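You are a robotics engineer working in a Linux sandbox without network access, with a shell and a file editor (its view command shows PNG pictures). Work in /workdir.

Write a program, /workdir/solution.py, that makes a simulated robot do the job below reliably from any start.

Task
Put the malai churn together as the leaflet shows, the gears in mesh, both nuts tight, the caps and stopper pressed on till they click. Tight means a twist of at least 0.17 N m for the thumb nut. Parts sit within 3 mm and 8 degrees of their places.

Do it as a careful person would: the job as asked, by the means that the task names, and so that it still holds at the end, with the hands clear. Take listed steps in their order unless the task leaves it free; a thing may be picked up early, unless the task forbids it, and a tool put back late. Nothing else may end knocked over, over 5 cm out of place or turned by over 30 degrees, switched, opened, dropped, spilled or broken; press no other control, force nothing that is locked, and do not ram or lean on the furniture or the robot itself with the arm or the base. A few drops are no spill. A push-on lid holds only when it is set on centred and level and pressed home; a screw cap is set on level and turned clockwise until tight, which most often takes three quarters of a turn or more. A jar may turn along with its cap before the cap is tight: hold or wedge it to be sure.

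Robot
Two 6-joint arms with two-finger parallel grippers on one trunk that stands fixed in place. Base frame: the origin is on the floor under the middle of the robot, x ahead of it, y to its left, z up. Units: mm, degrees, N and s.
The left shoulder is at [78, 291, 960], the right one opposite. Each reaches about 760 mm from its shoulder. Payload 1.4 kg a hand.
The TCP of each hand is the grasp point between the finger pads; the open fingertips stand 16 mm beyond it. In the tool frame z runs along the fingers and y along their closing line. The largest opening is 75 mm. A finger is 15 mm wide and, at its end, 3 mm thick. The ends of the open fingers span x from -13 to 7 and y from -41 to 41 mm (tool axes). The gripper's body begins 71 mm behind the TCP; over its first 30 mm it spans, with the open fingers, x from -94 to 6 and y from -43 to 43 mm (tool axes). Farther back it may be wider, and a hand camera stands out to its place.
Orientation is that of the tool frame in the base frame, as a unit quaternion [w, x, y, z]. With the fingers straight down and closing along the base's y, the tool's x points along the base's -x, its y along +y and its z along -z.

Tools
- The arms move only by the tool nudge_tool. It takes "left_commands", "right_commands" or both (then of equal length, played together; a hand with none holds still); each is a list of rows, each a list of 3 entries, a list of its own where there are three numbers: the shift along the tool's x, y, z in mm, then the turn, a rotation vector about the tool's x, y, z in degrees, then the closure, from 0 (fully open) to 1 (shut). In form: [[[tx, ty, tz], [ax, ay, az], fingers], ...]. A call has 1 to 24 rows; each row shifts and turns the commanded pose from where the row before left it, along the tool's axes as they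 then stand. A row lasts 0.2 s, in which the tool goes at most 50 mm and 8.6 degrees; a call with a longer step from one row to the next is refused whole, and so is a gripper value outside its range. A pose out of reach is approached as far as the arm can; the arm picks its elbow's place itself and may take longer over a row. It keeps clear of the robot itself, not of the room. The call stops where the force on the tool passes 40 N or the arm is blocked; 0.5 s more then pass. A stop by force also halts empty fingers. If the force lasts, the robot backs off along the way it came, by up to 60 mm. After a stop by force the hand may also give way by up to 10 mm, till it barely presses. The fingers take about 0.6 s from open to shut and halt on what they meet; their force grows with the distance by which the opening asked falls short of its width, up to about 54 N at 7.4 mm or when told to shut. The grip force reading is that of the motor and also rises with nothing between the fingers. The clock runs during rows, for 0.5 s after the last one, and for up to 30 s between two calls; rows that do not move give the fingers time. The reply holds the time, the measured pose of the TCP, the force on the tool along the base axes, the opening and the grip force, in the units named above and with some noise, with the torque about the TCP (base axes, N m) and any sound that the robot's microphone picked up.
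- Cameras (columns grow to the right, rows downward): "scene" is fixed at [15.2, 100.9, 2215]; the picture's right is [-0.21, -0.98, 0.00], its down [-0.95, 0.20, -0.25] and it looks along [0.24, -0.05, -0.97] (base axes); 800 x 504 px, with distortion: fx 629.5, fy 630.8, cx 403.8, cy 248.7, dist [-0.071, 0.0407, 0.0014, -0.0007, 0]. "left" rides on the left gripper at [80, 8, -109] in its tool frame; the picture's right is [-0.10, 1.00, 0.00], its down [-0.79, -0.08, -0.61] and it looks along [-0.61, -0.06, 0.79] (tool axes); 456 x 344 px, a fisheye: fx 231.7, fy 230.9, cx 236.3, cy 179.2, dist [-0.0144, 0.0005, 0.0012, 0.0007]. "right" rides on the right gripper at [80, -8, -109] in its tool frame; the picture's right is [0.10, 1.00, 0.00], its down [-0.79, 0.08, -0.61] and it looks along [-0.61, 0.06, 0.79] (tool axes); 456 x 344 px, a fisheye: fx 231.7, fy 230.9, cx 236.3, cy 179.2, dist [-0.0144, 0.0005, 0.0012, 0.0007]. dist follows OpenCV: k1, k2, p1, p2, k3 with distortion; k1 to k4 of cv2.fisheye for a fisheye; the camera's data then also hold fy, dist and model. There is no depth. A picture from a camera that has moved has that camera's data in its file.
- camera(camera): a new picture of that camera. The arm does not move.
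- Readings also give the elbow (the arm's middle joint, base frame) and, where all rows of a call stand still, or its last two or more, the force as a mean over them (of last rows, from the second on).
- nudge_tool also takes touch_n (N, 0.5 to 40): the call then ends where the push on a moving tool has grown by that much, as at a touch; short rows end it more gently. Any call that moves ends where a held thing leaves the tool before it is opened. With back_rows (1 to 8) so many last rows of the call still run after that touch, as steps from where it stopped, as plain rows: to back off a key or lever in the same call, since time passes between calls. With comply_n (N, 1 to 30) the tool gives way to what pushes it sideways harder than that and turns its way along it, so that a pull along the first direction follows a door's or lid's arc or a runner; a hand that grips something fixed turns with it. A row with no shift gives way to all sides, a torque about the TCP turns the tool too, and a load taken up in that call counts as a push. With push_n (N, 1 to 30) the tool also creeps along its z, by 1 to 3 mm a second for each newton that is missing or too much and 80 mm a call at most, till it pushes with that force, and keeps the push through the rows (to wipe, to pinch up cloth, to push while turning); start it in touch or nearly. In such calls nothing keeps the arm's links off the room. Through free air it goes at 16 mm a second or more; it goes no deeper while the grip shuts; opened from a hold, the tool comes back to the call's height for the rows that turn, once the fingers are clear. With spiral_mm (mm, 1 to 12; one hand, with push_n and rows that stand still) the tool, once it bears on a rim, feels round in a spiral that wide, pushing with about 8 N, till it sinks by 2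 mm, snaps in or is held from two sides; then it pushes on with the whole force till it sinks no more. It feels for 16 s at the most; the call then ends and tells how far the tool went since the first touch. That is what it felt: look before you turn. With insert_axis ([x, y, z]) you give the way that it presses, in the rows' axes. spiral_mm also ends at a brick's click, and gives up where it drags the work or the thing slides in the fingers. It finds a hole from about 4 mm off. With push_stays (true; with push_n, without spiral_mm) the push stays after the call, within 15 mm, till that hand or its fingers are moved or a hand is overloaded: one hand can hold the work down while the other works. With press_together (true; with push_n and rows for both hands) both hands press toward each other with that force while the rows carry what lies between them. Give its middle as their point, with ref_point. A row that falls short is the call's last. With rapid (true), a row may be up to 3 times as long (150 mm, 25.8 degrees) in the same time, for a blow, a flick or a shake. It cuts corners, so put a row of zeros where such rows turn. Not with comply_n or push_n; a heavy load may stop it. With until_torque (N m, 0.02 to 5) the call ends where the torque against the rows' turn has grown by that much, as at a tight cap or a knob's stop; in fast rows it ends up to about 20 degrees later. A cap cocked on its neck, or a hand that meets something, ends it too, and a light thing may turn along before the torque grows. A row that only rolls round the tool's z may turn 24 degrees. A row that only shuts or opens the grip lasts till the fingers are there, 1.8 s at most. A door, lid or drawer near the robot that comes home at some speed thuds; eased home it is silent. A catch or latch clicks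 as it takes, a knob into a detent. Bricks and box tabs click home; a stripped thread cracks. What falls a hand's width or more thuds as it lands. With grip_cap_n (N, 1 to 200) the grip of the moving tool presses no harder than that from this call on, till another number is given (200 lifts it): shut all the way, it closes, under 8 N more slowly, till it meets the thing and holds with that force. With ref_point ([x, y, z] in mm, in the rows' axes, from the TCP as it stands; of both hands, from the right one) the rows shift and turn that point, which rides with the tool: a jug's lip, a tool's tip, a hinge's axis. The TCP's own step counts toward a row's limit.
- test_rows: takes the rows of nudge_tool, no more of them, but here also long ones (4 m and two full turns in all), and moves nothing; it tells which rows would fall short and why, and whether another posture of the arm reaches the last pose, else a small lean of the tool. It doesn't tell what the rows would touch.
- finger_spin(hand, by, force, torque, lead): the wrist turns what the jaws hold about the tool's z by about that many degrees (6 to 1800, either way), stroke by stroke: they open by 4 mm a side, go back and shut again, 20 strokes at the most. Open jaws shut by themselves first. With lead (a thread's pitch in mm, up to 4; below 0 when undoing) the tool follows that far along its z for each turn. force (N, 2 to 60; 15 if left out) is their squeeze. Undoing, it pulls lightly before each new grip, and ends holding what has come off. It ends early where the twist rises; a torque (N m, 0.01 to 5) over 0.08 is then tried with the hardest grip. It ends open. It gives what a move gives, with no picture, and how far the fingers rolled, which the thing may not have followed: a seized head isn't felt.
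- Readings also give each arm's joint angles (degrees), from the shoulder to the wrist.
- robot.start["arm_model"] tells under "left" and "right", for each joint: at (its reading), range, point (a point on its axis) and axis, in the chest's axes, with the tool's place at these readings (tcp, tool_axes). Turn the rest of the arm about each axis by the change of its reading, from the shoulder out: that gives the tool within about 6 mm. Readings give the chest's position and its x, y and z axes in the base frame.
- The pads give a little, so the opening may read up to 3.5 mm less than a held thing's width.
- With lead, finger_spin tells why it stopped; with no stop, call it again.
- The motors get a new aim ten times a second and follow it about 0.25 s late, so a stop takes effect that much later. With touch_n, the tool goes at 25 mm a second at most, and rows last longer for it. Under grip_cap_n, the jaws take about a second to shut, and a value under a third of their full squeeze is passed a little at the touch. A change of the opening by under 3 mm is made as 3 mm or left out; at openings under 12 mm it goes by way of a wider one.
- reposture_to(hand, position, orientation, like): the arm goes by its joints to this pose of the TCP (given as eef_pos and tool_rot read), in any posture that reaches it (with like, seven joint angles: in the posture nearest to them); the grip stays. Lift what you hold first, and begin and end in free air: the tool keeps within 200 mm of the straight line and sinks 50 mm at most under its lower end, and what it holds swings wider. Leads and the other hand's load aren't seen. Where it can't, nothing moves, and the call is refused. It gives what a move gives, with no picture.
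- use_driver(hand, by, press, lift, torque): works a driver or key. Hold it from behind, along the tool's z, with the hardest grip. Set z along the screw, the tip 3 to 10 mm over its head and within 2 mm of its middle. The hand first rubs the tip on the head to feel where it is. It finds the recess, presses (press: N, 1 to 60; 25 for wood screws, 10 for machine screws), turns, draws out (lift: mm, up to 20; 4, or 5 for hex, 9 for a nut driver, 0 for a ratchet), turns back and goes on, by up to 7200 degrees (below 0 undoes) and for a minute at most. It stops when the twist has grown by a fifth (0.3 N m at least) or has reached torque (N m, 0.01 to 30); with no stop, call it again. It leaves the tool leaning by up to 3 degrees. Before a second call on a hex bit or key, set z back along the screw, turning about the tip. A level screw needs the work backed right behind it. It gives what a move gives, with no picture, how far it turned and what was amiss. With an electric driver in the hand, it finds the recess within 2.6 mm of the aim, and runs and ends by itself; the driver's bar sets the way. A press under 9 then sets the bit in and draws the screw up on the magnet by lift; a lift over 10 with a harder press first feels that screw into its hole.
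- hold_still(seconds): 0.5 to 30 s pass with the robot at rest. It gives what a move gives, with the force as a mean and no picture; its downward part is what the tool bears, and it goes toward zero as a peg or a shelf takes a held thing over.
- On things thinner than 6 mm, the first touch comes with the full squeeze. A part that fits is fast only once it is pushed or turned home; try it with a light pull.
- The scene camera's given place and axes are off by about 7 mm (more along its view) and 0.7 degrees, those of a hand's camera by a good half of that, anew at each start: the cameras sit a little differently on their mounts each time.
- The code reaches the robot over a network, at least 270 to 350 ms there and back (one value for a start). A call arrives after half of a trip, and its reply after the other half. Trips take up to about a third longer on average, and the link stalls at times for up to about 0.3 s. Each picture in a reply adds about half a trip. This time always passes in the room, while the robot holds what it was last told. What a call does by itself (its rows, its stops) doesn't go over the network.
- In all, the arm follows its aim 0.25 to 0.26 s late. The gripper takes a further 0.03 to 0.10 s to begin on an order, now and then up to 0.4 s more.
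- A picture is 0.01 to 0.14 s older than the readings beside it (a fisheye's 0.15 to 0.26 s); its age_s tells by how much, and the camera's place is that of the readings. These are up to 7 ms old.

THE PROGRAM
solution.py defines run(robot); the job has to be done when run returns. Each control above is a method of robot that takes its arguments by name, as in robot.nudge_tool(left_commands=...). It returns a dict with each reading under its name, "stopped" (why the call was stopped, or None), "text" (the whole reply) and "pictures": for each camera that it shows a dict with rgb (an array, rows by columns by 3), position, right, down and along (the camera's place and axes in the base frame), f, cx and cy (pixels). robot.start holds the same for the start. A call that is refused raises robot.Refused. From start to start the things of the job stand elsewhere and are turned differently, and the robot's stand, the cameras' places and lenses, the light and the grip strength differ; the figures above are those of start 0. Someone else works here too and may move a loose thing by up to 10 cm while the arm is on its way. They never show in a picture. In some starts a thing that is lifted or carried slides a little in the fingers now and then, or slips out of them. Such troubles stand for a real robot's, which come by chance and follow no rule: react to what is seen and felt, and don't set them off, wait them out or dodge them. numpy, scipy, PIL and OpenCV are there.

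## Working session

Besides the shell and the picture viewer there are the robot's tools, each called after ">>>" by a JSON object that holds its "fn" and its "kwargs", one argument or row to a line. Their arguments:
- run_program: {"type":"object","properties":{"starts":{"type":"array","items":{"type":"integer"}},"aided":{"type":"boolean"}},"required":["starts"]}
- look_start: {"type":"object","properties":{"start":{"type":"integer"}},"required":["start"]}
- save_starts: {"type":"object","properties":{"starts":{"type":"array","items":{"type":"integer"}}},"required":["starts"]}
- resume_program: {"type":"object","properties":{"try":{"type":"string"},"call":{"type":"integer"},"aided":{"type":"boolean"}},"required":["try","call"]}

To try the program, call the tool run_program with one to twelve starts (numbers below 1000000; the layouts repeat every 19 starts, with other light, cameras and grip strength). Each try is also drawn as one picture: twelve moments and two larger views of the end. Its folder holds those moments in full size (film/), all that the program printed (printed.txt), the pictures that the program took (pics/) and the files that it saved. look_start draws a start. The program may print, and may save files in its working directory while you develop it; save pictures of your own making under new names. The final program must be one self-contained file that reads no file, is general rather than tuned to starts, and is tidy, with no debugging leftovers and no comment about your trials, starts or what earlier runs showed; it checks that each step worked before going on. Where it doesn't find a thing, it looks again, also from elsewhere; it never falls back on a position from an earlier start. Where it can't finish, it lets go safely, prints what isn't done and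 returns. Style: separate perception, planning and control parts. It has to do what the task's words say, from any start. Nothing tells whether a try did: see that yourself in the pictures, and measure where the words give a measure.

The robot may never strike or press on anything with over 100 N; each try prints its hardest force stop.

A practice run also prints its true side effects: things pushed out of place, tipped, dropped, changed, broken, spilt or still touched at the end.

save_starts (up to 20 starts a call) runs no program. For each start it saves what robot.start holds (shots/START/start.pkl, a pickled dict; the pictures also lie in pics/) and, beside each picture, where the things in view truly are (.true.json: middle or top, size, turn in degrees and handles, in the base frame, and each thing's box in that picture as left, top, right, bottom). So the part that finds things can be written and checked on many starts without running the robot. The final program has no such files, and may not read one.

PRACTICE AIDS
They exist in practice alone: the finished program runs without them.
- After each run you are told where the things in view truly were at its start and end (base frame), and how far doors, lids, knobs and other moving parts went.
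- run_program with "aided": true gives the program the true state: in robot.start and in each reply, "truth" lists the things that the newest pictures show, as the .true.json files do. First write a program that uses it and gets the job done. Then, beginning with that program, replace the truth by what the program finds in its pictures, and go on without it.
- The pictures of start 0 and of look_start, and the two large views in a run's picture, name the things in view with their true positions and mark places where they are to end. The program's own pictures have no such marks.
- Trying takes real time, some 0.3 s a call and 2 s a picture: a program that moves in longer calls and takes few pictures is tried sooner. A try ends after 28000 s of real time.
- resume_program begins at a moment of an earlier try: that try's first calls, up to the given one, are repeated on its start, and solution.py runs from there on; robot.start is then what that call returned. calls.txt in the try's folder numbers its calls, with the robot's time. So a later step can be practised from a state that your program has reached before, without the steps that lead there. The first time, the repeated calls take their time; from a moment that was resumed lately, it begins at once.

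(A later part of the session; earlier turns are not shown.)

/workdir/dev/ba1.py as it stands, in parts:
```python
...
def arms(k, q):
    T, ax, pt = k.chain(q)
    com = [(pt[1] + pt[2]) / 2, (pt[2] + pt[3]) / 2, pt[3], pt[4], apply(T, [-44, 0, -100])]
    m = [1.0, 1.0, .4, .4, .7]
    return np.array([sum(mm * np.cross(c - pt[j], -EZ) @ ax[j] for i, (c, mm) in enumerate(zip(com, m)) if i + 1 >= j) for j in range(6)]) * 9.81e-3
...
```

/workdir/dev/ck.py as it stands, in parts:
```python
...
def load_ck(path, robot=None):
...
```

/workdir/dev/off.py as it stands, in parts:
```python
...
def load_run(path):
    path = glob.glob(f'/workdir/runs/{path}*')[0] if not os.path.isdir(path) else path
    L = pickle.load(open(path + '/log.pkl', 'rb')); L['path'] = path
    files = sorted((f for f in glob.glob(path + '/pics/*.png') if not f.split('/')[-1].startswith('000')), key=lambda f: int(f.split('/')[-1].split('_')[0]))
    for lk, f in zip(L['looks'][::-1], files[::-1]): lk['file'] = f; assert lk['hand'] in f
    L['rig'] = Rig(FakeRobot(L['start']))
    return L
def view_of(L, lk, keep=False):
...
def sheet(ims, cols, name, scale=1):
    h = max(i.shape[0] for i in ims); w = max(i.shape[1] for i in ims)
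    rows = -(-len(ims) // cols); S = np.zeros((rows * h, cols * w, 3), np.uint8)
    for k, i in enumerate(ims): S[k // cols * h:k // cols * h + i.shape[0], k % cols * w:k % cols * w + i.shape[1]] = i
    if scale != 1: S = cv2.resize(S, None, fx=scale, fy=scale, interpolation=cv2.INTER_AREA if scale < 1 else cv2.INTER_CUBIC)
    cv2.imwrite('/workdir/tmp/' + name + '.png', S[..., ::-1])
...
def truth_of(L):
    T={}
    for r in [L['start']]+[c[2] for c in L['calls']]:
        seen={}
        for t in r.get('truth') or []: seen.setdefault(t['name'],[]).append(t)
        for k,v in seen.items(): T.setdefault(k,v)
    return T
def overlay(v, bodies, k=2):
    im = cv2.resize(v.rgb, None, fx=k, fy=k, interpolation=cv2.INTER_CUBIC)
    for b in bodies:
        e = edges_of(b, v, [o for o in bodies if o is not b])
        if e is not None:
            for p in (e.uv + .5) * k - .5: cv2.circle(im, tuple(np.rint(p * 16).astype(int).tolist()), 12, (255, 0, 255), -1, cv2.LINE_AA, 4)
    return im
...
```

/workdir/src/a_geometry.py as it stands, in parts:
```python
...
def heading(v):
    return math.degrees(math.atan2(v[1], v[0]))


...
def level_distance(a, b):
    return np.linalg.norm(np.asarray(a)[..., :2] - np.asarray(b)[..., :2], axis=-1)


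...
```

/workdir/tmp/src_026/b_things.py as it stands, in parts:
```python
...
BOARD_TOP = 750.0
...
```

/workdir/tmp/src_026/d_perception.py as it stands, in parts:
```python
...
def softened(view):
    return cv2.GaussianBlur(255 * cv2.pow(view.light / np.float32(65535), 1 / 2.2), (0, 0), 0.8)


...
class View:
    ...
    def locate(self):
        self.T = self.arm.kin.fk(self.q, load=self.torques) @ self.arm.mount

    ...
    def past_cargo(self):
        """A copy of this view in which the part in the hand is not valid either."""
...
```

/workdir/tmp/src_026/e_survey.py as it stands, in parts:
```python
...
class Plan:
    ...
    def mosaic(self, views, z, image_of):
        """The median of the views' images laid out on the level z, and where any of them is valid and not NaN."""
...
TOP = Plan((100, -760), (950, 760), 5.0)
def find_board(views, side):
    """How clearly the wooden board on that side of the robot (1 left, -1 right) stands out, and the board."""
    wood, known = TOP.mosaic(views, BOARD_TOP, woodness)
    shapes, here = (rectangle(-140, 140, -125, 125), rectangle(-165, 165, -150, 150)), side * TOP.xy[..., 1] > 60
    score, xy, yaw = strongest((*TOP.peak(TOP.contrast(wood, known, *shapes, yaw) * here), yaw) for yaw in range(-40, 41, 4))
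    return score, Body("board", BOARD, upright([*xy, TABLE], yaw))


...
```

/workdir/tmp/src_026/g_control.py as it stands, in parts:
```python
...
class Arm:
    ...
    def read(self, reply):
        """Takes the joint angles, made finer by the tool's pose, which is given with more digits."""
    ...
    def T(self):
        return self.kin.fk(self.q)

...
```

```bash
cd /workdir && cat src/e_survey.py
```

```text
# ======================================================================================================
# Perception: the table from above
# ======================================================================================================

class Plan:
    """A level grid, seen from above: rows run along x, columns along y."""

    def __init__(self, low, high, cell):
        self.cell = cell
        self.xy = np.stack(np.meshgrid(*(np.arange(a, b, cell) for a, b in zip(low, high)), indexing="ij"), -1)

    def points(self, z):
        return np.dstack([self.xy, np.full(self.xy.shape[:2], z)])

    def mosaic(self, views, z, image_of):
        """The median of the views' images laid out on the level z, and where any of them is valid and not NaN."""
        layers = [np.full(self.xy.shape[:2], np.inf)]
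        for view in views:
            uv = view.project(self.points(z))
            layers.append(np.where(view.shows(uv), sample(image_of(view), uv), np.inf))
        layers = np.sort(layers, axis=0)
        count = np.isfinite(layers).sum(0)
        middle = np.take_along_axis(layers, np.array([(count - 1) // 2, count // 2]), 0).mean(0)
        return np.where(count > 0, middle, 0).astype(np.float32), count > 0

    def kernel(self, outline, yaw, half):
        """A mask, half cells to each side, of an outline turned by yaw."""
        corners = np.rint((outline @ rot(EZ * yaw)[:2, :2].T / self.cell + half)[:, ::-1] * 16).astype(np.int32)
        return cv2.fillPoly(np.zeros((2 * half + 1,) * 2, np.uint8), [corners], 1, shift=4).astype(np.float32)

    def contrast(self, image, known, inner, outer, yaw=0.0):
        """For each cell, the image's mean inside the inner outline less its mean between that and the outer one."""
        half = math.ceil(np.linalg.norm(outer, axis=1).max() / self.cell)
        inside, known = self.kernel(inner, yaw, half), known.astype(np.float32)
        total = lambda values, kernel: cv2.filter2D(values, -1, kernel, borderType=cv2.BORDER_CONSTANT)
        mean = lambda kernel: total(image * known, kernel) / (total(known, kernel) + 0.1 * kernel.sum())
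        return mean(inside) - mean(self.kernel(outer, yaw, half) * (1 - inside))

    def peak(self, score):
        at = np.unravel_index(np.argmax(score), score.shape)
        return float(score[at]), self.xy[at]


TOP = Plan((100, -760), (950, 760), 5.0)


def find_board(views, side):
    """How clearly the wooden board on that side of the robot (1 left, -1 right) stands out, and the board."""
    wood, known = TOP.mosaic(views, BOARD_TOP, woodness)
    shapes, here = (rectangle(-140, 140, -125, 125), rectangle(-165, 165, -150, 150)), side * TOP.xy[..., 1] > 60
    score, xy, yaw = strongest((*TOP.peak(TOP.contrast(wood, known, *shapes, yaw) * here), yaw) for yaw in range(-40, 41, 4))
    return score, Body("board", BOARD, upright([*xy, TABLE], yaw))


def table_colour(views, boards):
    """The colour of the bare table, sampled behind the boards and between them; it serves as the camera's white."""
    a, b = (board.T[:3, 3] for board in boards)
    P = [(a + b) / 2 + [x, y, 0] for x in range(-140, 141, 20) for y in range(-120, 121, 20) if math.hypot(x, y) > 90]
    P = np.array([p for p in P if min(board.distance(p[None])[0] for board in boards) > 20])
    seen = [sample(view.light, view.project(P)[:, None])[view.shows(view.project(P)), 0] for view in views]
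    seen = np.vstack(seen)
    return np.median(seen / seen.sum(1, keepdims=True), axis=0) * np.median(seen.sum(1))


def find_table_edges(views, boards):
    """The x of the table's front edge and the y of its right edge, where the wall is."""
    bare, known = TOP.mosaic(views, TABLE, lambda view: view.tint("table"))
    x, y = TOP.xy[:, 0, 0], TOP.xy[0, :, 1]
    middle, right = np.mean([board.T[:2, 3] for board in boards], axis=0), boards[1].T[1, 3] - 140

    def onset(profile, places, allowed):
        rise = np.convolve(profile, np.r_[np.ones(8), -np.ones(8)], "same")
        return float(places[np.argmax(np.where(allowed, rise, -np.inf))])

    across, along = (y > right - 60) & (y < middle[1] + 300), np.abs(x - middle[0]) < 140
    front = onset(bare[:, across].mean(1), x, x < middle[0] - 100)
    return front, onset(bare[along].sum(0) / (known[along].sum(0) + 1), y, y < right)


def find_leaflet(views, boards):
    """How clearly the foot of the leaflet stands out behind the boards, and the leaflet."""
    pale, known = TOP.mosaic(views, TABLE + 3, lambda view: view.tint("paper"))
    shapes = rectangle(0, 40, -210, 210), rectangle(-35, 40, -230, 230)
    behind = TOP.xy[..., 0] > min(board.T[0, 3] for board in boards)
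    score, xy, yaw = strongest((*TOP.peak(TOP.contrast(pale, known, *shapes, yaw) * behind), yaw) for yaw in range(-30, 31, 2))
    return score, Body("leaflet", LEAFLET, upright([*xy, TABLE], yaw))


def find_pot(views, low, high, lidded=False):
    """The pot or the lid on it, sought between two corners, with the share of its edges that the views bear out."""
    plan = Plan(low, high, 2.0)
    if lidded:
        teal = plan.mosaic(views, TABLE + RIM + LID_TOP, lambda view: view.tint("teal"))
        _, xy = plan.peak(plan.contrast(*teal, circle(59), circle(75)))
        body = Body("lid", SOLIDS["lid"], upright([*xy, TABLE + RIM]))
    else:
        steep = plan.mosaic(views, TABLE + RIM, steepness)
        _, xy = plan.peak(sum(plan.contrast(*steep, circle(r), circle(70)) * r * r * sign for r, sign in ((60.5, 1), (52.5, -1))))
        body = Body("pot", SOLIDS["pot"], upright([*xy, TABLE]))
    views = nearest(views, [*xy, TABLE + RIM], 5)
    slide(body, views, [], lattice(12))
    fit(body, views, information([5, 5, 0.3, 0.2, 0.2, 0.01]), reaches=(6, 4, 3))
    _, body = strongest((support(twin, views, reach=3), twin) for twin in map(body.turned, range(0, 180, 3)))
    return fit(body, views, information([3, 3, 0.3, 0.2, 0.2, 3]), reaches=(3, 3, 2, 2)), body


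def find_spindle(views, boards):
    """The spindle and its holder near a corner of a board, with the share of their edges that the views bear out."""
    found = []
    for board, x, y in itertools.product(boards, (-HOLDER[0], HOLDER[0]), (-HOLDER[1], HOLDER[1])):
        holder, spindle = (Body(name, SOLIDS[name], board.T @ upright([x, y, 10])) for name in ("holder", "spindle"))
        score = fit(spindle, nearest(views, spindle.middle, 5), information([2, 2, 0.2, 0.2, 0.2, 0.1]), [holder, spindle],
                    riders=[holder])
        found.append((score, spindle, holder))
    return strongest(found)


def nearest(views, point, count, reach=math.inf):
    """The nearest views that show a point and what is round it."""
    around = np.asarray(point) + 12 * np.array([0 * EX, EX, -EX, EY, -EY])
    distance = lambda view: np.linalg.norm(view.T[:3, 3] - point)
    return sorted((v for v in views if distance(v) < reach and v.shows(v.project(around)).all()), key=distance)[:count]


# ======================================================================================================
# Perception: telling the parts and how they lie
# ======================================================================================================

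FLAT = information([4, 4, 0.3, 0.3, 0.3, 15])  # the weights of guesses for a part that stands, and for any other
LOOSE = information([4, 4, 1.5, 10, 10, 15])


def blanked(image, view, bodies):
    """The image with NaN where the bodies are."""
    mask = np.zeros(image.shape, np.uint8)
    for body in bodies:
        X = apply(inv(view.T) @ body.T, body.solid.points[::3])
        if X[:, 2].min() > 0:
            fill_hull(mask, view.pixels(X), 1)
    return np.where(cv2.dilate(mask, np.ones((3, 3), np.uint8)), np.float32("nan"), image)


def sightings(views, world, name=None):
    """Places where the views show something new that is like the named part, or like anything; the clearest first."""
    plan, patch, scores = Plan((60, -700), (850, 700), 2.5), KINDS[name].patch if name else 12, []
    images = {view: blanked(view.tint(KINDS[name].colour) if name else steepness(view), view, world.parts) for view in views}
    for level in (BOARD_TOP + 5, TABLE + 5):
        image, known = plan.mosaic(views, level, images.get)
        scores.append(plan.contrast(image, known, circle(patch), circle(1.3 * patch + 14)) * known)
    off_board = world.board_distance(plan.points(TABLE + 5))
    shade = ramp(level_distance(plan.xy, world.named("pot")[0].middle), 85, 70)
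    score = np.where(off_board < 0, scores[0], np.maximum(*scores)) * world.on_table(plan.xy)
    score *= (1 - 0.5 * ramp(off_board, 50, 150)) * (1 - 0.6 * shade)
    for _ in range(8):
        clarity, xy = plan.peak(score)
        if clarity > 0.08:
            yield np.array([*xy, BOARD_TOP + 5])
        score[level_distance(plan.xy, xy) < patch + 9] = 0


def centred(spot, views, name):
    """The middle of the part's coloured patch at a spot."""
    kind, reach = KINDS[name], SOLIDS[name].radius
    plan = Plan(spot[:2] - 1.6 * reach, spot[:2] + 1.6 * reach, max(1.0, reach / 20))
    tint, _ = plan.mosaic(views, spot[2], lambda view: view.tint(kind.colour))
    xy = spot[:2]
    for _ in range(4):
        weights = tint * (np.linalg.norm(plan.xy - xy, axis=2) < 1.1 * reach)
        xy = (np.tensordot(weights, plan.xy, 2) + xy) / (weights.sum() + 1)
    return np.array([*xy, spot[2]])


def ways_to_lie(name, spot, world):
    """The part in each pose in which it may rest at a spot, with the heights by which that pose may be off."""
    kind, solid = KINDS[name], SOLIDS[name]
    faces = [rot(EZ * yaw) @ rot(EX * flip) for yaw in kind.yaws for flip in (0, 180)[:1 if kind.two_faced else 2]]
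    sides = [rot(EZ * yaw) @ R for R in kind.sides for yaw in range(0, 180 if kind.two_faced else 360, 20)]
    for level, R in itertools.product(set(world.ground(spot + lattice(1) * 7)), faces + sides):
        T = pose([*(spot - R @ kind.centre)[:2], level - (solid.points @ R[2]).min()], R)
        yield Body(name, solid, T, abs(R[2, 2]) > 0.999), (0,)
    for outward, face, angle in itertools.product(world.ledges(spot, solid.radius), faces, kind.leans):
        R = rot(np.cross(EZ, outward) * angle) @ face
        P = apply(pose(spot - R @ kind.centre, R), solid.points)
        yield Body(name, solid, pose(spot - R @ kind.centre + EZ * (world.ground(P) - P[:, 2]).max(), R), False), (-5, -2.5, 0, 2.5)


def likeness(body, views, others):
    """How well the body's silhouette covers its colour in the views (0 to 1)."""
    both, either, into = 0.0, 1.0, inv(body.T)
    steps = np.linspace(-1, 1, 27)
    disc = np.array([(a, b) for a in steps for b in steps if a * a + b * b <= 1])
    for view in views:
        eye = view.T[:3, 3]
        distance = np.linalg.norm(body.middle - eye)
        uv = view.project(body.middle) + disc * (body.solid.radius + 4) * view.focal / distance
        uv = uv[view.shows(uv)]
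        if len(uv):
            ends = eye + view.rays(uv) * (distance + body.solid.radius)
            covered = body.solid.hides(apply(into, ends), apply(into, eye))
            tint = sample(view.tint(KINDS[body.name].colour), uv[:, None])[:, 0]
            for other in others:
                tint[other.solid.hides(apply(inv(other.T), ends), apply(inv(other.T), eye)) & ~covered] = 0
            both, either = both + tint @ covered, either + np.maximum(tint, covered).sum()
    return both / either


def hollowness(body, views):
    """How much darker the body's holes look than their rims (-1 to 1)."""
    total = 0.0
    for view, (z, r) in itertools.product(views, KINDS[body.name].holes):
        facing = unit(view.T[:3, 3] - apply(body.T, EZ * z)) @ body.T[:3, 2] * (1 if z else -1)
        rings = np.array([np.c_[circle(radius, n=12), np.full(12, z)] for radius in (r / 2, r + 1.7)])
        hole, rim = np.log(sample(view.light, view.project(apply(body.T, rings))).mean(2) + 50)
        total += ramp(facing, 0.2, 0.6) * np.clip(np.quantile(rim, 0.3) - np.median(hole), -1, 1)
    return total / len(views)


def overturned(body):
    return body.at(body.T @ pose(2 * KINDS[body.name].centre, rot(EX * 180)))


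def recognise(name, spot, views, world):
    """The named part as it best fits the views at a spot, and a score for that (0 to 1)."""
    kind, spot = KINDS[name], centred(spot, views, name)
    parts = [part for part in world.parts if part.distance(spot[None])[0] < SOLIDS[name].radius + 20]
    others, guesses = parts + world.boards, []

    def merit(body):
        afloat = ramp(abs(world.ground_gap(body)), 1.5, 7)
        return likeness(body, views, parts) / 3 + 0.12 * (hollowness(body, views) - afloat) + 0.03 * body.flat

    def fitted(body, reaches=(4, 3, 3, 2, 2)):
        borne = fit(body, views, FLAT if body.flat else LOOSE, others, reaches)
        return 2 / 3 * borne + merit(body), body

    for body, heights in ways_to_lie(name, spot, world):
        guesses.append((slide(body, views, others, lattice(9, heights)) + merit(body), body))
    guesses = [body for _, body in sorted(guesses, key=lambda guess: -guess[0])]
    score, body = strongest(map(fitted, guesses[:6] + [body for body in guesses[6:] if body.flat][:2]))
    if not body.flat and not kind.two_faced:
        score, body = strongest([(score, body), fitted(overturned(body))])
    if kind.twins:
        _, twin = strongest((support(twin, views, others), twin) for twin in map(body.turned, kind.twins))
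        body.T = twin.T
        score, _ = fitted(body, (2, 2))
    return score, overturned(body) if kind.two_faced and tilt(body.T) > 90 else body


# ======================================================================================================
# Perception: the part in the hand, and the churn as it grows
# ======================================================================================================

def fit_held(view, body, spread, guess=None):
    """Fits a body in the hand, which may be off by spread across, between and down the fingers' pads."""
    closing = view.tool[:3, 1]
    across = unit(np.cross(EZ, closing))
    axes = np.array([across, closing, np.cross(across, closing)]).T
    weight = information(spread, axes, body.T[:3, :3] @ view.held.grip.pinch) + spin_lock(body)
    return fit(body, [view], weight, (), (3, 2, 2), guess, slop=VIEW_SLOP / 10)


def best_shifted(view, axis, angles, shifts, doubt):
    """The part in the hand, turned about its pinched point and shifted as suits the picture best; less is likelier."""
    body = view.held.body_at(view.tool)
    pinch = apply(body.T, view.held.grip.pinch)
    turned = [(angle, body.at(pose(pinch, rot(axis * angle)) @ pose(-pinch) @ body.T)) for angle in angles]
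    costs = doubt * np.linalg.norm(shifts, axis=1)
    return strongest((slide(twin, [view], [], shifts, costs) - doubt * abs(angle) / 2, twin) for angle, twin in turned)[1]


def see_taken(view):
    """Fits a part that has just been gripped; it may have been pushed or turned on the ground. Returns the share borne out."""
    held = view.held
    across = unit(np.cross(EZ, view.tool[:3, 1]))
    angles = [0] if is_round(held.body) and tilt(held.origin) < 4 else range(-12, 13, 3)
    twins = held.body_at(view.tool), best_shifted(view, EZ, angles, np.outer(np.arange(-9, 9.1, 0.5), across), 0.006)
    held.borne, twin = strongest((fit_held(view, twin, [2, 0.4, 0.35, 0.5, 0.7, 3]), twin) for twin in twins)
    log(' taken %.2f' % held.borne, difference(inv(view.tool) @ twin.T, held.T), 'off grip', difference(inv(view.tool) @ twin.T, inv(held.grip.T)), truth(twin))  #D
    held.body.T = twin.T
    held.T = held.anchor = inv(view.tool) @ twin.T
    return held.borne


def see_held(view):
    """Fits the part in the hand anew; it may have slid along the fingers, swung or turned. Returns the share borne out."""
    held, closing = view.held, view.tool[:3, 1]
    twin = held.body_at(view.tool)
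    borne = fit_held(view, twin, [0.2, 0.3, 1.0, 0.4, 0.6, 1.3], view.tool @ held.anchor)
    if borne < max(0.8 * held.borne, 0.3):
        shifts = np.outer(np.arange(-10, 14.1, 0.5), unit(closing * closing[2] - EZ))
        axes = [closing] + [twin.T[:3, 2]] * (not is_round(held.body))
        rivals = [best_shifted(view, axis, range(-24, 25, 3), shifts, 0.006) for axis in axes]
        score, rival = strongest((fit_held(view, rival, [0.7, 0.3, 1.5, 0.5, 2, 3]), rival) for rival in rivals)
        if score - 0.004 * np.linalg.norm(difference(rival.T, twin.T)[3:]) > max(0.3, borne + 0.12):
            log(' SLID', '%.2f %.2f' % (borne, score), difference(rival.T, twin.T))  #D
            borne, twin, held.anchor = score, rival, inv(view.tool) @ rival.T
    log(' held %.2f' % borne, difference(inv(view.tool) @ twin.T, held.T), truth(twin))  #D
    held.body.T, held.T, held.borne = twin.T, inv(view.tool) @ twin.T, (held.borne + borne) / 2
    return borne


def is_round(body):
    return body.name in KINDS and len(KINDS[body.name].yaws) == 1


def spin_lock(body):
    """A weight that keeps a round part from being turned about its own axis."""
    return information([1e3, 1e3, 1e3, 1e3, 1e3, 0.1 if is_round(body) else 1e3], body.T[:3, :3])


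class Churn:
    """The pot with the parts that are on it so far."""

    def __init__(self, pot):
        self.parts, self.hosts, self.filled, self.views = [pot], {}, {}, []

    def __getitem__(self, name):
        return next((part for part in self.parts if part.name == name), None)

    def add(self, part, place):
        self.parts.append(part)
        self.hosts[part], self.filled[place], self.views = self[place.host], part, []

    def remove(self, place):
        part = self.filled.pop(place)
        self.parts.remove(part)
        del self.hosts[part]

    def borne_by(self, host):
        return [body for part in self.hosts if self.hosts[part] is host for body in (part, *self.borne_by(part))]

    def seat(self, place, yaw, above=0.0):
        return self[place.host].T @ upright((*place.xy, place.z + above), yaw)

    def mouth(self, place, k, yaw, above=0.0):
        host, top, _ = place.mouths[k]
        return pose(apply(self[host].T, (*place.xy, top + above)), self.seat(place, yaw)[:3, :3])

    def relocate(self, found):
        """Moves the whole churn to where the pot or its lid has been found anew."""
        old = self[found.name].T
        T = min((found.T, found.turned(180).T), key=lambda T: abs(difference(T, old)[5]))
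        move(self.parts, T @ inv(old))
        self.views = []

    def follow_nut(self, view, before, after, turned):
        """Finds the churn again after a nut has been taken from before to after, and turned clockwise by that much."""
        lid, shift = self["lid"], (after - before) * [1, 1, 0]
        twins = [lid.at(upright(before + shift, -angle) @ pose(-before) @ lid.T) for angle in range(0, round(turned) + 4, 2)]
        _, twin = strongest((slide(twin, [view], [], lattice(3)), twin) for twin in twins)
        move(self.parts, twin.T @ inv(lid.T))
        self.views = []

    def hover(self, place, yaw):
        """Where a part waits over its place, clear of the whole churn."""
        top = max(apply(part.T, part.solid.points)[:, 2].max() for part in self.parts)
        return self.mouth(place, 0, yaw, max(33.0, top + 12 - self.mouth(place, 0, yaw)[2, 3]))

    def yaws(self, place):
        """The yaws that suit a place; for the small gear, those at which its teeth fall between the crank's."""
        if place.name != "gear":
            return place.yaws
        crank, spindle = self["crank"].T, self["spindle"].T
        line = heading(spindle[:3, 3] - crank[:3, 3])
        clash = lambda yaw: abs(wrap((heading(crank[:3, 0]) - line) * 26 / 360 + (heading(spindle[:3, 0]) + yaw - line) / 36 - 0.5, 1))
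        return sorted(place.yaws, key=clash)[:2]

    def refit(self, body, views, weight, guess=None, riders=(), reaches=(3, 2, 2)):
        before = body.T
        score = fit(body, views, weight, self.parts, reaches, guess, riders)
        move([part for part in self.borne_by(body) if part not in riders], body.T @ inv(before))
        return score

    def check(self, part, place, views):
        """How well the views bear out a part where it is thought to be, and how well and where else on its way there."""
        others, free = [body for body in self.parts if body is not part], 3 * (len(views) > 1)
        seated = part.at(part.T)
        slide(seated, views, others, lattice(free))
        shifts = lattice(free, np.arange(2, self.mouth(place, 0, 0, 4)[2, 3] - part.T[2, 3], 1.5))
        twins = map(part.turned, [0] if is_round(part) else range(-16, 17, 4))
        _, raised = strongest((slide(twin, views, others, shifts), twin) for twin in twins)
        scores = (fit(seated, views, information([1, 1, 0.7, 0.7, 0.7, 4]) + spin_lock(part), others, (3, 2, 2)),
                  fit(raised, views, information([1, 1, 1.5, 5, 5, 5]) + spin_lock(part), others, (3, 2, 2)))
        log('CHECK', part.name, len(views), '%.2f %.2f' % scores, difference(seated.T, part.T)[[2, 5]], difference(raised.T, part.T), truth(part))  #D
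        return *scores, raised

    def fit_pot(self, view, reaches):
        pot, lid = self["pot"], self["lid"]
        level = upright((*pot.T[:2, 3], TABLE), heading(pot.T[:3, 0]))
        return self.refit(pot, [view], information([4, 4, 1, 0.3, 0.3, 4]), level, [lid] if lid else [], reaches), pot.T

    def see(self, view):
        """Fits the pot, the lid and the spindle to a new picture. Tells whether the churn is seen there."""
        pot, lid, spindle = self["pot"], self["lid"], self["spindle"]
        if lid:
            centred_pot = lid.T @ upright(-EZ * RIM, 180 * (lid.T[:3, 0] @ pot.T[:3, 0] < 0))
            move([pot, *(nut for nut in self.parts if nut.name == "nut")], centred_pot @ inv(pot.T))
        top, before = lid or pot, pot.T
        borne, T = self.fit_pot(view, (4, 3, 2, 2))
        if borne < 0.45:
            move(self.parts, before @ inv(pot.T))
            _, twin = strongest((slide(twin, [view], [], lattice(14)), twin) for twin in map(top.turned, range(-20, 21, 4)))
            move(self.parts, twin.T @ inv(top.T))
            score, found = self.fit_pot(view, (4, 3, 2, 2))
            log(' pot sought %.2f %.2f' % (borne, score), difference(found, before))  #D
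            borne, T = (score, found) if score > max(0.33, borne + 0.08) else (borne, T)
        move(self.parts, (T if borne > 0.25 else before) @ inv(pot.T))
        if borne <= 0.25:
            log(' POT UNSEEN %.2f' % borne)  #D
            return False
        move(self.views, pot.T @ inv(before))
        self.views = (self.views if lid else self.views[:1] + self.views[1:][-1:])[-2:] + [view]
        log(' pot %.2f' % borne, difference(pot.T, before), pot.T[:3, 3])  #D
        if lid:
            self.refit(lid, self.views, information([0.4, 0.4, 0.2, 0.1, 0.1, 0.4]))
            log(' lid', difference(inv(pot.T) @ lid.T, pose()))  #D
        if spindle:
            self.see_spindle(0 if self["bush"] else 3 if lid else 7)
        return True

    def see_spindle(self, play):
        """Fits the spindle, whose top can lean by play to any side. It is thought to stay unless the views tell otherwise."""
        lid, spindle, lever = self["lid"], self["spindle"], SPINDLE_TOP - PIVOT
        base = lid.T @ pose(-EZ * RIM) if lid else self["pot"].T
        group, pivot = [spindle, *self.borne_by(spindle)], apply(base, EZ * (SOCKET_TOP - COLLAR + PIVOT))
        top, before = pivot + lever * base[:3, 2], apply(spindle.T, EZ * SPINDLE_TOP)
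        leaning = lambda to: pose(pivot, swing(spindle.T[:3, 2], unit(to - pivot)) @ spindle.T[:3, :3]) @ pose(-EZ * PIVOT)
        move(group, leaning(top) @ inv(spindle.T))
        shifts = np.array([shift for shift in lattice(play) if np.linalg.norm(shift) <= play])
        scores = -2.0 * ramp(level_distance(top + shifts, before), 0.7, 3.5)
        for view, body in itertools.product(self.views, group):
            edges = edges_of(body, view, [part for part in self.parts if part is not body])
            if edges is not None:
                scores = scores + edges.match(shifts, (edges.points[:, 2] - pivot[2]) / lever)
        move(group, leaning(top + shifts[np.argmax(scores)]) @ inv(spindle.T))
        self.refit(spindle, self.views, information([0.3, 0.3, 0.2, 0.35, 0.35, 1.5], None, PIVOT * EZ))
        log(' spindle', 'yaw %.1f' % heading((inv(base) @ spindle.T)[:3, 0]), 'top', (apply(spindle.T, EZ * SPINDLE_TOP) - top)[:2], shifts[np.argmax(scores)][:2], truth(spindle)[-24:])  #D
```

```bash
cd /workdir && head -8 runs/027_start27/log.txt | cut -c1-170; cat > dev/b1.py <<'E'
exec(open('/workdir/dev/off.py').read())
job=load_ck('/workdir/runs/027_start27/ck_126.pkl'); W=job.world
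for b in W.boards: print(b.T[:3,3],heading(b.T[:3,0]))
vs=job.scout.album[:16]
for v in vs: v.locate()
wood,known=TOP.mosaic([v for v in vs if v.arm is job.rig.arms[0]],BOARD_TOP,woodness)
im=np.dstack([np.clip(wood[::-1,::-1]*255,0,255).astype(np.uint8)]*3); im=cv2.resize(im,None,fx=1.5,fy=1.5)
sheet([overlay(v,W.boards,1) for v in vs[:3]]+[im],2,'a')
print(find_board([v for v in vs if v.arm is job.rig.arms[0]],1)[1].T)
E
python3 dev/b1.py; grep -n "def woodness" -A12 src/d_perception.py; sed -n 311,343p src/d_perception.py
```

```text
[9 1s] mount 0.9015913822308791
[17 1s] mount 0.8982123818397362
[52 6s] bearings 0.71 0.61 TRUE [393.0, 57.0, 792.0] yaw 23 tilt 0 err [-0.4 -0.1  1.1] 225.0 -620.0
[52 6s] spindle 0.10 TRUE [315.0, 278.0, 810.0] yaw -102 tilt 0 err [ 183.5 -477.8    0.3]
[55 7s]  regained [ 0.02 -0.08  0.06 -0.06 -0.02  0.09]
[59 9s] examine lid [441.56 761.1 ] 0.22 ('lid', 'tilt 180', True, 'TRUE [529.0, 327.0, 769.0] yaw -171 tilt 0 err [-83.2 451.1 -10.3]') [242, 209, 239]
[61 10s]  regained [ 0.08  0.04  0.   -0.14  0.12 -0.12]
[67 12s] examine crank [ 455.99 -242.51] 0.68 ('crank', 'tilt 0', True, 'TRUE [457.0, -244.0, 771.0] yaw -161 tilt 0 err [-2.3  1.   0.5]') [158, 159, 157]
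[825.88 771.21 740.  ] -0.8062166892010315
[ 408.79 -272.06  740.  ] 2.1624632694077195
[[  1.     0.07   0.   835.  ]
 [ -0.07   1.     0.   755.  ]
 [  0.     0.     1.   740.  ]
 [  0.     0.     0.     1.  ]]
50:def woodness(view):
51-    r, g, b = cv2.split(softened(view))
52-    return ramp((r - b) / (r + g + b + 30), 0.05, 0.15)
53-
54-
55-def steepness(view):
56-    grey = np.log(softened(view).mean(2) + 30)
57-    return np.tanh(cv2.magnitude(cv2.Sobel(grey, -1, 1, 0), cv2.Sobel(grey, -1, 0, 1)))
58-
59-
60-@functools.lru_cache(maxsize=5)
61-def ridges(view):
62-    """For eight directions, how clearly each pixel lies on or next to an edge that runs across that direction."""
def calibrate(arms, views, landmarks, others, reaches):
    """Adjusts the arms' errors and the landmarks' places on the table till all views agree."""
    n, level = len(Kinematics.USUAL_ERRORS), [0, 1, 5]
    first = {arm: k * n for k, arm in enumerate(arms)}
    base = n * len(arms)
    weight = block_diag(*[arm.kin.weight for arm in arms], np.eye(3 * len(landmarks)) / 50 ** 2)
    slopes = {view: -view.arm.kin.slopes(view.q, np.eye(4)) for view in views}
    woods = {view: woodness(view) for view in views} if reaches[0] > 5 else {}
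    for reach in reaches:
        H, tally = weight.copy(), np.array([0.0, 1.0])
        b = -weight[:, :base] @ np.concatenate([arm.kin.errors - Kinematics.USUAL_ERRORS for arm in arms])
        for view, (k, mark) in itertools.product(views, enumerate(landmarks)):
            edges = edges_of(mark, view, [o for o in others if o is not mark], bool(woods) and reach > 3)
            if edges is None:
                continue
            origin = view.tool[:3, 3]
            edges.seek(reach, woods.get(view) if reach > 3 else None)
            Hv, bv = loosened(*edges.equations(origin), VIEW_SLOP * max(1.0, reach / 3) ** 2)
            J = np.zeros((6, len(weight)))
            J[:, first[view.arm]:first[view.arm] + n] = slopes[view]
            J[level, base + 3 * k + np.arange(3)] = 1
            J[:3, base + 3 * k + 2] = np.radians(np.cross(EZ, origin - mark.T[:3, 3]))
            H, b, tally = H + J.T @ Hv @ J, b + J.T @ bv, tally + edges.support()
        x = np.linalg.solve(H, b)
        for arm in arms:
            arm.kin.errors = arm.kin.errors + x[first[arm]:first[arm] + n]
        for mark, (dx, dy, turn) in zip(landmarks, x[base:].reshape(-1, 3)):
            mark.T = nudged(mark.T, np.array([dx, dy, 0, 0, 0, turn]))
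        for view in views:
            view.locate()
    return tally[0] / tally[1]
```

View /workdir/tmp/a.png

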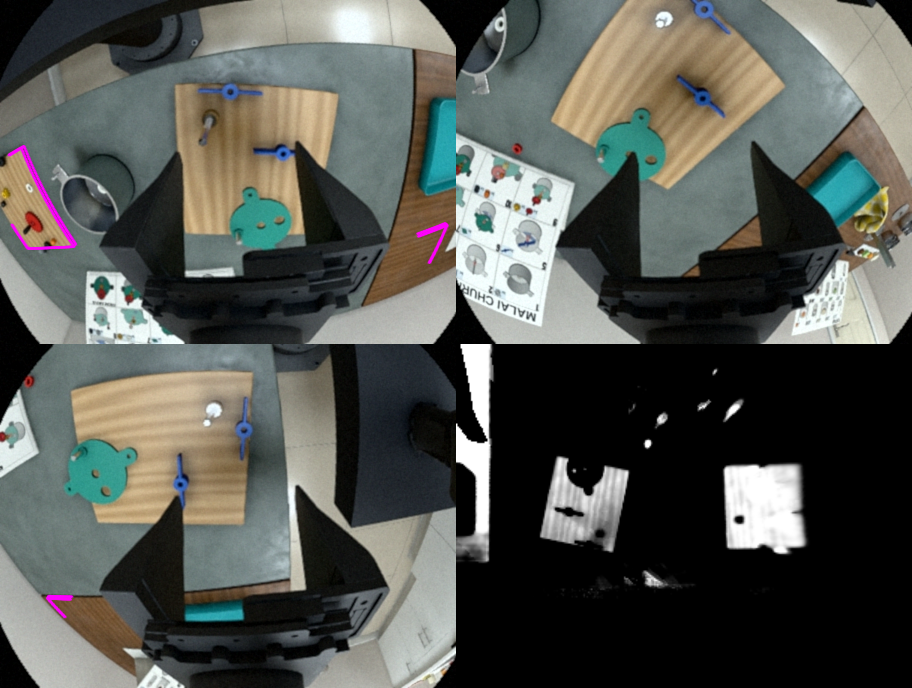

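```bash
cd /workdir && cat > dev/b2.py <<'E'
exec(open('/workdir/dev/off.py').read())
ratio=lambda v:(lambda r,g,b:(r-b)/(r+g+b+30))(*cv2.split(softened(v)))
out=[]
for d in sorted(glob.glob('/workdir/runs/02[3457]_*')):
    L=load_run(d); T=truth_of(L); row=[]
    for a,side,nm in zip(L['rig'].arms,(1,-1),('paddle board','gear board')):
        vs=[view_of(L,lk).past_cargo() for lk in L['looks'][6:22] if lk['hand']==a.hand]
        rho,known=TOP.mosaic(vs,BOARD_TOP,ratio); c=np.array(T[nm][0]['centre'][:2])
        on=np.linalg.norm(TOP.xy-c,axis=2)<110; mid=known&(TOP.xy[...,0]>250)&(TOP.xy[...,0]<600)&(np.abs(TOP.xy[...,1])<560)
        s,b=find_board(vs,side)
        row.append('%.2f/%.2f s%.2f e%.0f (%d,%d)'%(np.median(rho[on]),np.quantile(rho[mid],.3),s,level_distance(b.T[:3,3],c),*c))
    print(d.split('/')[-1][:12].ljust(12),' | '.join(row),flush=True)
E
python3 dev/b2.py
```

```text
023_start1   0.17/0.02 s0.76 e19 (419,273) | 0.21/0.04 s0.76 e7 (417,-310)
023_start17  0.16/0.03 s0.67 e8 (320,461) | 0.17/0.04 s0.81 e13 (340,-153)
024_start10  0.17/0.04 s0.68 e26 (367,320) | 0.21/0.05 s0.57 e24 (339,-288)
024_start15  0.16/0.03 s0.75 e3 (417,220) | 0.21/0.04 s0.75 e8 (420,-364)
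024_start17  0.16/0.03 s0.67 e8 (320,461) | 0.17/0.04 s0.81 e16 (340,-153)
024_start3   0.15/0.01 s0.65 e20 (465,429) | 0.15/-0.00 s0.71 e22 (467,-160)
024_start8   0.18/0.04 s0.67 e14 (418,329) | 0.20/0.05 s0.77 e9 (410,-272)
024_start9   0.17/0.01 s0.73 e12 (476,312) | 0.14/-0.01 s0.55 e28 (467,-260)
025_start0   0.16/0.03 s0.70 e5 (470,361) | 0.17/0.02 s0.81 e7 (467,-210)
025_start11  0.16/0.02 s0.65 e9 (520,417) | 0.17/0.02 s0.77 e19 (517,-217)
025_start12  0.19/0.06 s0.66 e8 (341,267) | 0.20/0.05 s0.62 e9 (366,-303)
025_start13  0.17/0.03 s0.53 e44 (496,336) | 0.19/0.04 s0.66 e17 (541,-245)
025_start14  0.16/0.01 s0.74 e3 (483,397) | 0.17/0.02 s0.72 e13 (469,-216)
025_start16  0.16/0.01 s0.63 e8 (467,320) | 0.17/0.01 s0.74 e13 (469,-295)
025_start18  0.15/0.02 s0.66 e5 (355,241) | 0.17/0.02 s0.77 e8 (378,-298)
025_start2   0.17/0.03 s0.73 e17 (363,363) | 0.17/0.02 s0.80 e10 (367,-210)
025_start4   0.16/0.03 s0.67 e10 (426,337) | 0.19/0.04 s0.81 e13 (422,-244)
025_start5   0.18/0.03 s0.58 e16 (434,329) | 0.19/0.04 s0.74 e7 (408,-243)
025_start6   0.15/0.02 s0.63 e13 (422,327) | 0.14/0.00 s0.65 e16 (406,-211)
025_start7   0.18/0.03 s0.74 e9 (397,236) | 0.22/0.06 s0.61 e15 (441,-339)
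027_start12  0.19/0.06 s0.66 e8 (341,267) | 0.20/0.05 s0.61 e9 (366,-303)
027_start17  0.16/0.03 s0.66 e8 (320,461) | 0.17/0.04 s0.81 e13 (340,-153)
027_start18  0.15/0.02 s0.67 e5 (355,241) | 0.17/0.02 s0.76 e8 (378,-298)
027_start19  0.17/0.02 s0.71 e5 (470,361) | 0.18/0.02 s0.82 e7 (467,-210)
027_start20  0.18/0.03 s0.77 e19 (419,273) | 0.21/0.04 s0.76 e7 (417,-310)
027_start22  0.18/0.05 s0.68 e20 (465,428) | 0.18/0.03 s0.78 e17 (467,-160)
027_start25  0.20/0.07 s0.57 e8 (422,327) | 0.18/0.04 s0.73 e16 (406,-211)
027_start26  0.15/0.02 s0.68 e9 (397,236) | 0.20/0.04 s0.71 e15 (441,-339)
027_start27  0.12/-0.03 s0.50 e576 (418,329) | 0.15/-0.01 s0.77 e8 (410,-272)
027_start28  0.17/0.03 s0.73 e12 (476,312) | 0.20/0.06 s0.52 e16 (467,-260)
027_start29  0.16/0.03 s0.69 e26 (367,320) | 0.19/0.03 s0.68 e21 (339,-288)
027_start34  0.15/0.01 s0.73 e3 (417,220) | 0.20/0.03 s0.77 e8 (420,-364)
```

```bash
cd /workdir && sed -n 1,152p src/d_perception.py
```

```text
# ======================================================================================================
# Perception: pictures, and fitting solids to their edges
# ======================================================================================================

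LINEAR = np.round((np.arange(256) / 255) ** 2.2 * 65535).astype(np.uint16)
VIEW_SLOP = np.diag(np.array([0.4, 0.4, 0.4, 0.1, 0.1, 0.1]) ** 2)  # how far a camera may be from its modelled pose


def camera_pose(picture):
    axes = np.array([picture["right"], picture["down"], picture["along"]]).T
    return pose(picture["position"], Rotation.from_matrix(axes).as_matrix())


def sample(image, uv):
    flat = uv.reshape(len(uv), -1, 2).astype(np.float32)
    values = cv2.remap(image, flat, None, cv2.INTER_LINEAR, borderMode=cv2.BORDER_REPLICATE)
    return values.reshape(uv.shape[:-1] + image.shape[2:]).astype(np.float32)


def fill_hull(mask, uv, value):
    cv2.fillConvexPoly(mask, cv2.convexHull(np.round(uv * 16).astype(np.int32)), value, shift=4)


def tints(light):
    """Maps of the colours that matter, from a picture in linear light in which the bare table is 1."""
    r, g, b = cv2.split(cv2.pow(light.astype(np.float32) / 5, 1 / 2.2))
    grey = (r + g + b) / 3
    small = cv2.resize(np.uint8(np.clip(200 * grey, 0, 255)), None, fx=0.25, fy=0.25, interpolation=cv2.INTER_AREA)
    bright = np.log((grey + 0.03) / (cv2.resize(cv2.medianBlur(small, 25), grey.shape[::-1]) / np.float32(200) + 0.03))
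    u, v = (r - g) / (3 * grey + 0.12), (b - g) / (3 * grey + 0.12)
    red, blue = ramp(u + 1.5 * v, 0.06, 0.14) * ramp(u, 0.08, 0.14), ramp(v, 0.06, 0.12)
    orange, yellow = ramp(u + 0.55 * v, 0.08, 0.12) * (1 - red), ramp(-v - 1.1 * u, 0, 0.05) * ramp(-v, 0.09, 0.15)
    dull = ramp(u, 0.075, 0.05) * ramp(np.abs(v), 0.07, 0.045)
    soft_u, soft_v = (cv2.GaussianBlur(c, (0, 0), 1.0) for c in (u, v))
    return {"red": red, "blue": blue, "orange": orange, "yellow": yellow, "teal": ramp(-u, 0.05, 0.11) * (1 - blue),
            "black": ramp(bright, -0.4, -0.7) * (1 - np.maximum.reduce([red, blue, orange, yellow])),
            "white": ramp(bright, 0.1, 0.3) * dull * ramp(u, 0.005, 0.015), "paper": ramp(grey, 0.5, 0.65) * ramp(u, 0.01, 0.02) * dull,
            "grey": ramp(soft_u + soft_v, 0.008, 0.02) * dull * ramp(bright, -0.9, -0.6), "table": ramp(np.abs(soft_u), 0.024, 0.012)}


@functools.lru_cache(maxsize=48)
def tint_of(view, colour):
    return np.uint8(255 * tints(view.light / view.arm.white)[colour])


def softened(view):
    return cv2.GaussianBlur(255 * cv2.pow(view.light / np.float32(65535), 1 / 2.2), (0, 0), 0.8)


def woodness(view):
    r, g, b = cv2.split(softened(view))
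    return ramp((r - b) / (r + g + b + 30), 0.05, 0.15)


def steepness(view):
    grey = np.log(softened(view).mean(2) + 30)
    return np.tanh(cv2.magnitude(cv2.Sobel(grey, -1, 1, 0), cv2.Sobel(grey, -1, 0, 1)))


@functools.lru_cache(maxsize=5)
def ridges(view):
    """For eight directions, how clearly each pixel lies on or next to an edge that runs across that direction."""
    level = 258 * cv2.pow(view.light / np.float32(65535) + 0.01, 0.45)
    gx, gy = (cv2.Sobel(level, -1, *order, scale=1 / 8) for order in ((1, 0), (0, 1)))
    xx, xy, yy = ((a * b).sum(2) for a, b in ((gx, gx), (gx, gy), (gy, gy)))
    whole = xx + yy + 1e-3
    crest = ramp(whole / cv2.dilate(whole, np.ones((3, 3))), 0.4, 0.85) * whole / (whole + 5 ** 2) * view.valid
    across = [(xx * c * c + 2 * xy * c * s + yy * s * s) / whole for c, s in circle(1, n=16)[:8].tolist()]
    return np.array([np.uint8(255 * cv2.GaussianBlur(crest * ramp(share, 0.7, 0.92), (0, 0), 1.1)) for share in across])


class View:
    """A picture of a hand camera, with the state of its arm at the time."""

    def __init__(self, picture, arm, strangers):
        self.light = cv2.GaussianBlur(LINEAR[picture["rgb"]], (0, 0), 0.6)
        self.focal, self.centre = np.array([picture["f"], picture["fy"]]), np.array([picture["cx"], picture["cy"]])
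        self.lens = np.concatenate([np.asarray(picture["dist"], float)[::-1], [1.0]])
        self.arm, self.q, self.width, self.strangers = arm, arm.q.copy(), arm.width, strangers
        self.held, self.torques = arm.held, arm.kin.gravity(self.q)
        self.locate()
        self.mask_robot()

    def locate(self):
        self.T = self.arm.kin.fk(self.q, load=self.torques) @ self.arm.mount

    @property
    def tool(self):
        return self.T @ inv(self.arm.mount)

    def mask_robot(self):
        """Leaves valid what is neither the lens's rim, nor the own hand, nor the other arm."""
        valid = np.zeros(self.light.shape[:2], np.uint8)
        cv2.circle(valid, tuple(np.rint(self.centre).astype(int).tolist()), 230, 1, -1)
        seen = lambda P: self.pixels(apply(inv(self.arm.mount), P))
        for side in (1, -1):
            rings = [seen([[x, side * (self.width / 2 + y), z] for x in (far, near) for y in (inner, outer)])
                     for z, far, near, inner, outer in FINGER]
            for a, b in zip(rings, rings[1:]):
                fill_hull(valid, np.vstack([a, b]), 0)
        fill_hull(valid, seen([[x, y, z] for x in (-90, 8) for y in np.linspace(-75, 75, 7) for z in (-64, -130)]), 0)
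        X = apply(inv(self.T), self.strangers[:, :3])
        for x, r in zip(X, self.strangers[:, 3] * self.focal[0] / np.linalg.norm(X, axis=1)):
            if x[2] > 0:
                cv2.circle(valid, tuple(np.rint(self.pixels(x)).astype(int).tolist()), int(1.15 * r) + 3, 0, -1)
        self.valid = cv2.erode(valid, np.ones((3, 3), np.uint8), borderValue=0, borderType=cv2.BORDER_CONSTANT)

    def past_cargo(self):
        """A copy of this view in which the part in the hand is not valid either."""
        view, covered = copy.copy(self), np.zeros_like(self.valid)
        for z0, z1, loops in self.held.body.solid.prisms if self.held else ():
            corners = [[*xy, z] for xy in loops[0][0] for z in (z0, z1)]
            fill_hull(covered, self.project(apply(self.tool @ self.held.T, corners)), 1)
        view.valid = self.valid * (1 - cv2.dilate(covered, cv2.getStructuringElement(cv2.MORPH_ELLIPSE, (7, 7))))
        return view

    def tint(self, colour):
        """How much each pixel looks like the colour (0 to 1)."""
        return tint_of(self, colour) / np.float32(255)

    def pixels(self, X):
        r = np.maximum(np.hypot(X[..., 0], X[..., 1]), 1e-9)
        t = np.arctan2(r, X[..., 2])
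        return X[..., :2] * (t * np.polyval(self.lens, t * t) / r)[..., None] * self.focal + self.centre

    def project(self, P):
        return self.pixels(apply(inv(self.T), P))

    def rays(self, uv):
        e = (np.asarray(uv, float) - self.centre) / self.focal
        t = bent = np.maximum(np.linalg.norm(e, axis=-1, keepdims=True), 1e-9)
        for _ in range(3):
            t = bent / np.polyval(self.lens, t * t)
        return np.concatenate([e / bent * np.sin(t), np.cos(t)], -1) @ self.T[:3, :3].T

    def on_level(self, uv, z):
        d = self.rays(uv)
        return self.T[:3, 3] + d * (z - self.T[2, 3]) / np.minimum(d[..., 2:], -1e-3)

    def shows(self, uv):
        ij = np.rint(uv).astype(int)
        return self.valid[ij[..., 1].clip(0, len(self.valid) - 1), ij[..., 0].clip(0, self.valid.shape[1] - 1)] > 0


class Edges:
    """Points on a model's edges, as a camera at pose T sees them."""

    def __init__(self, view, T, points, tangents, outward, lengths):
        self.view, self.points = view, points
        X = apply(inv(T), points)
        self.uv = view.pixels(X)
        flow = (view.pixels(X[:, None] + 0.01 * T[:3, :3]) - self.uv[:, None]) / 0.01
```

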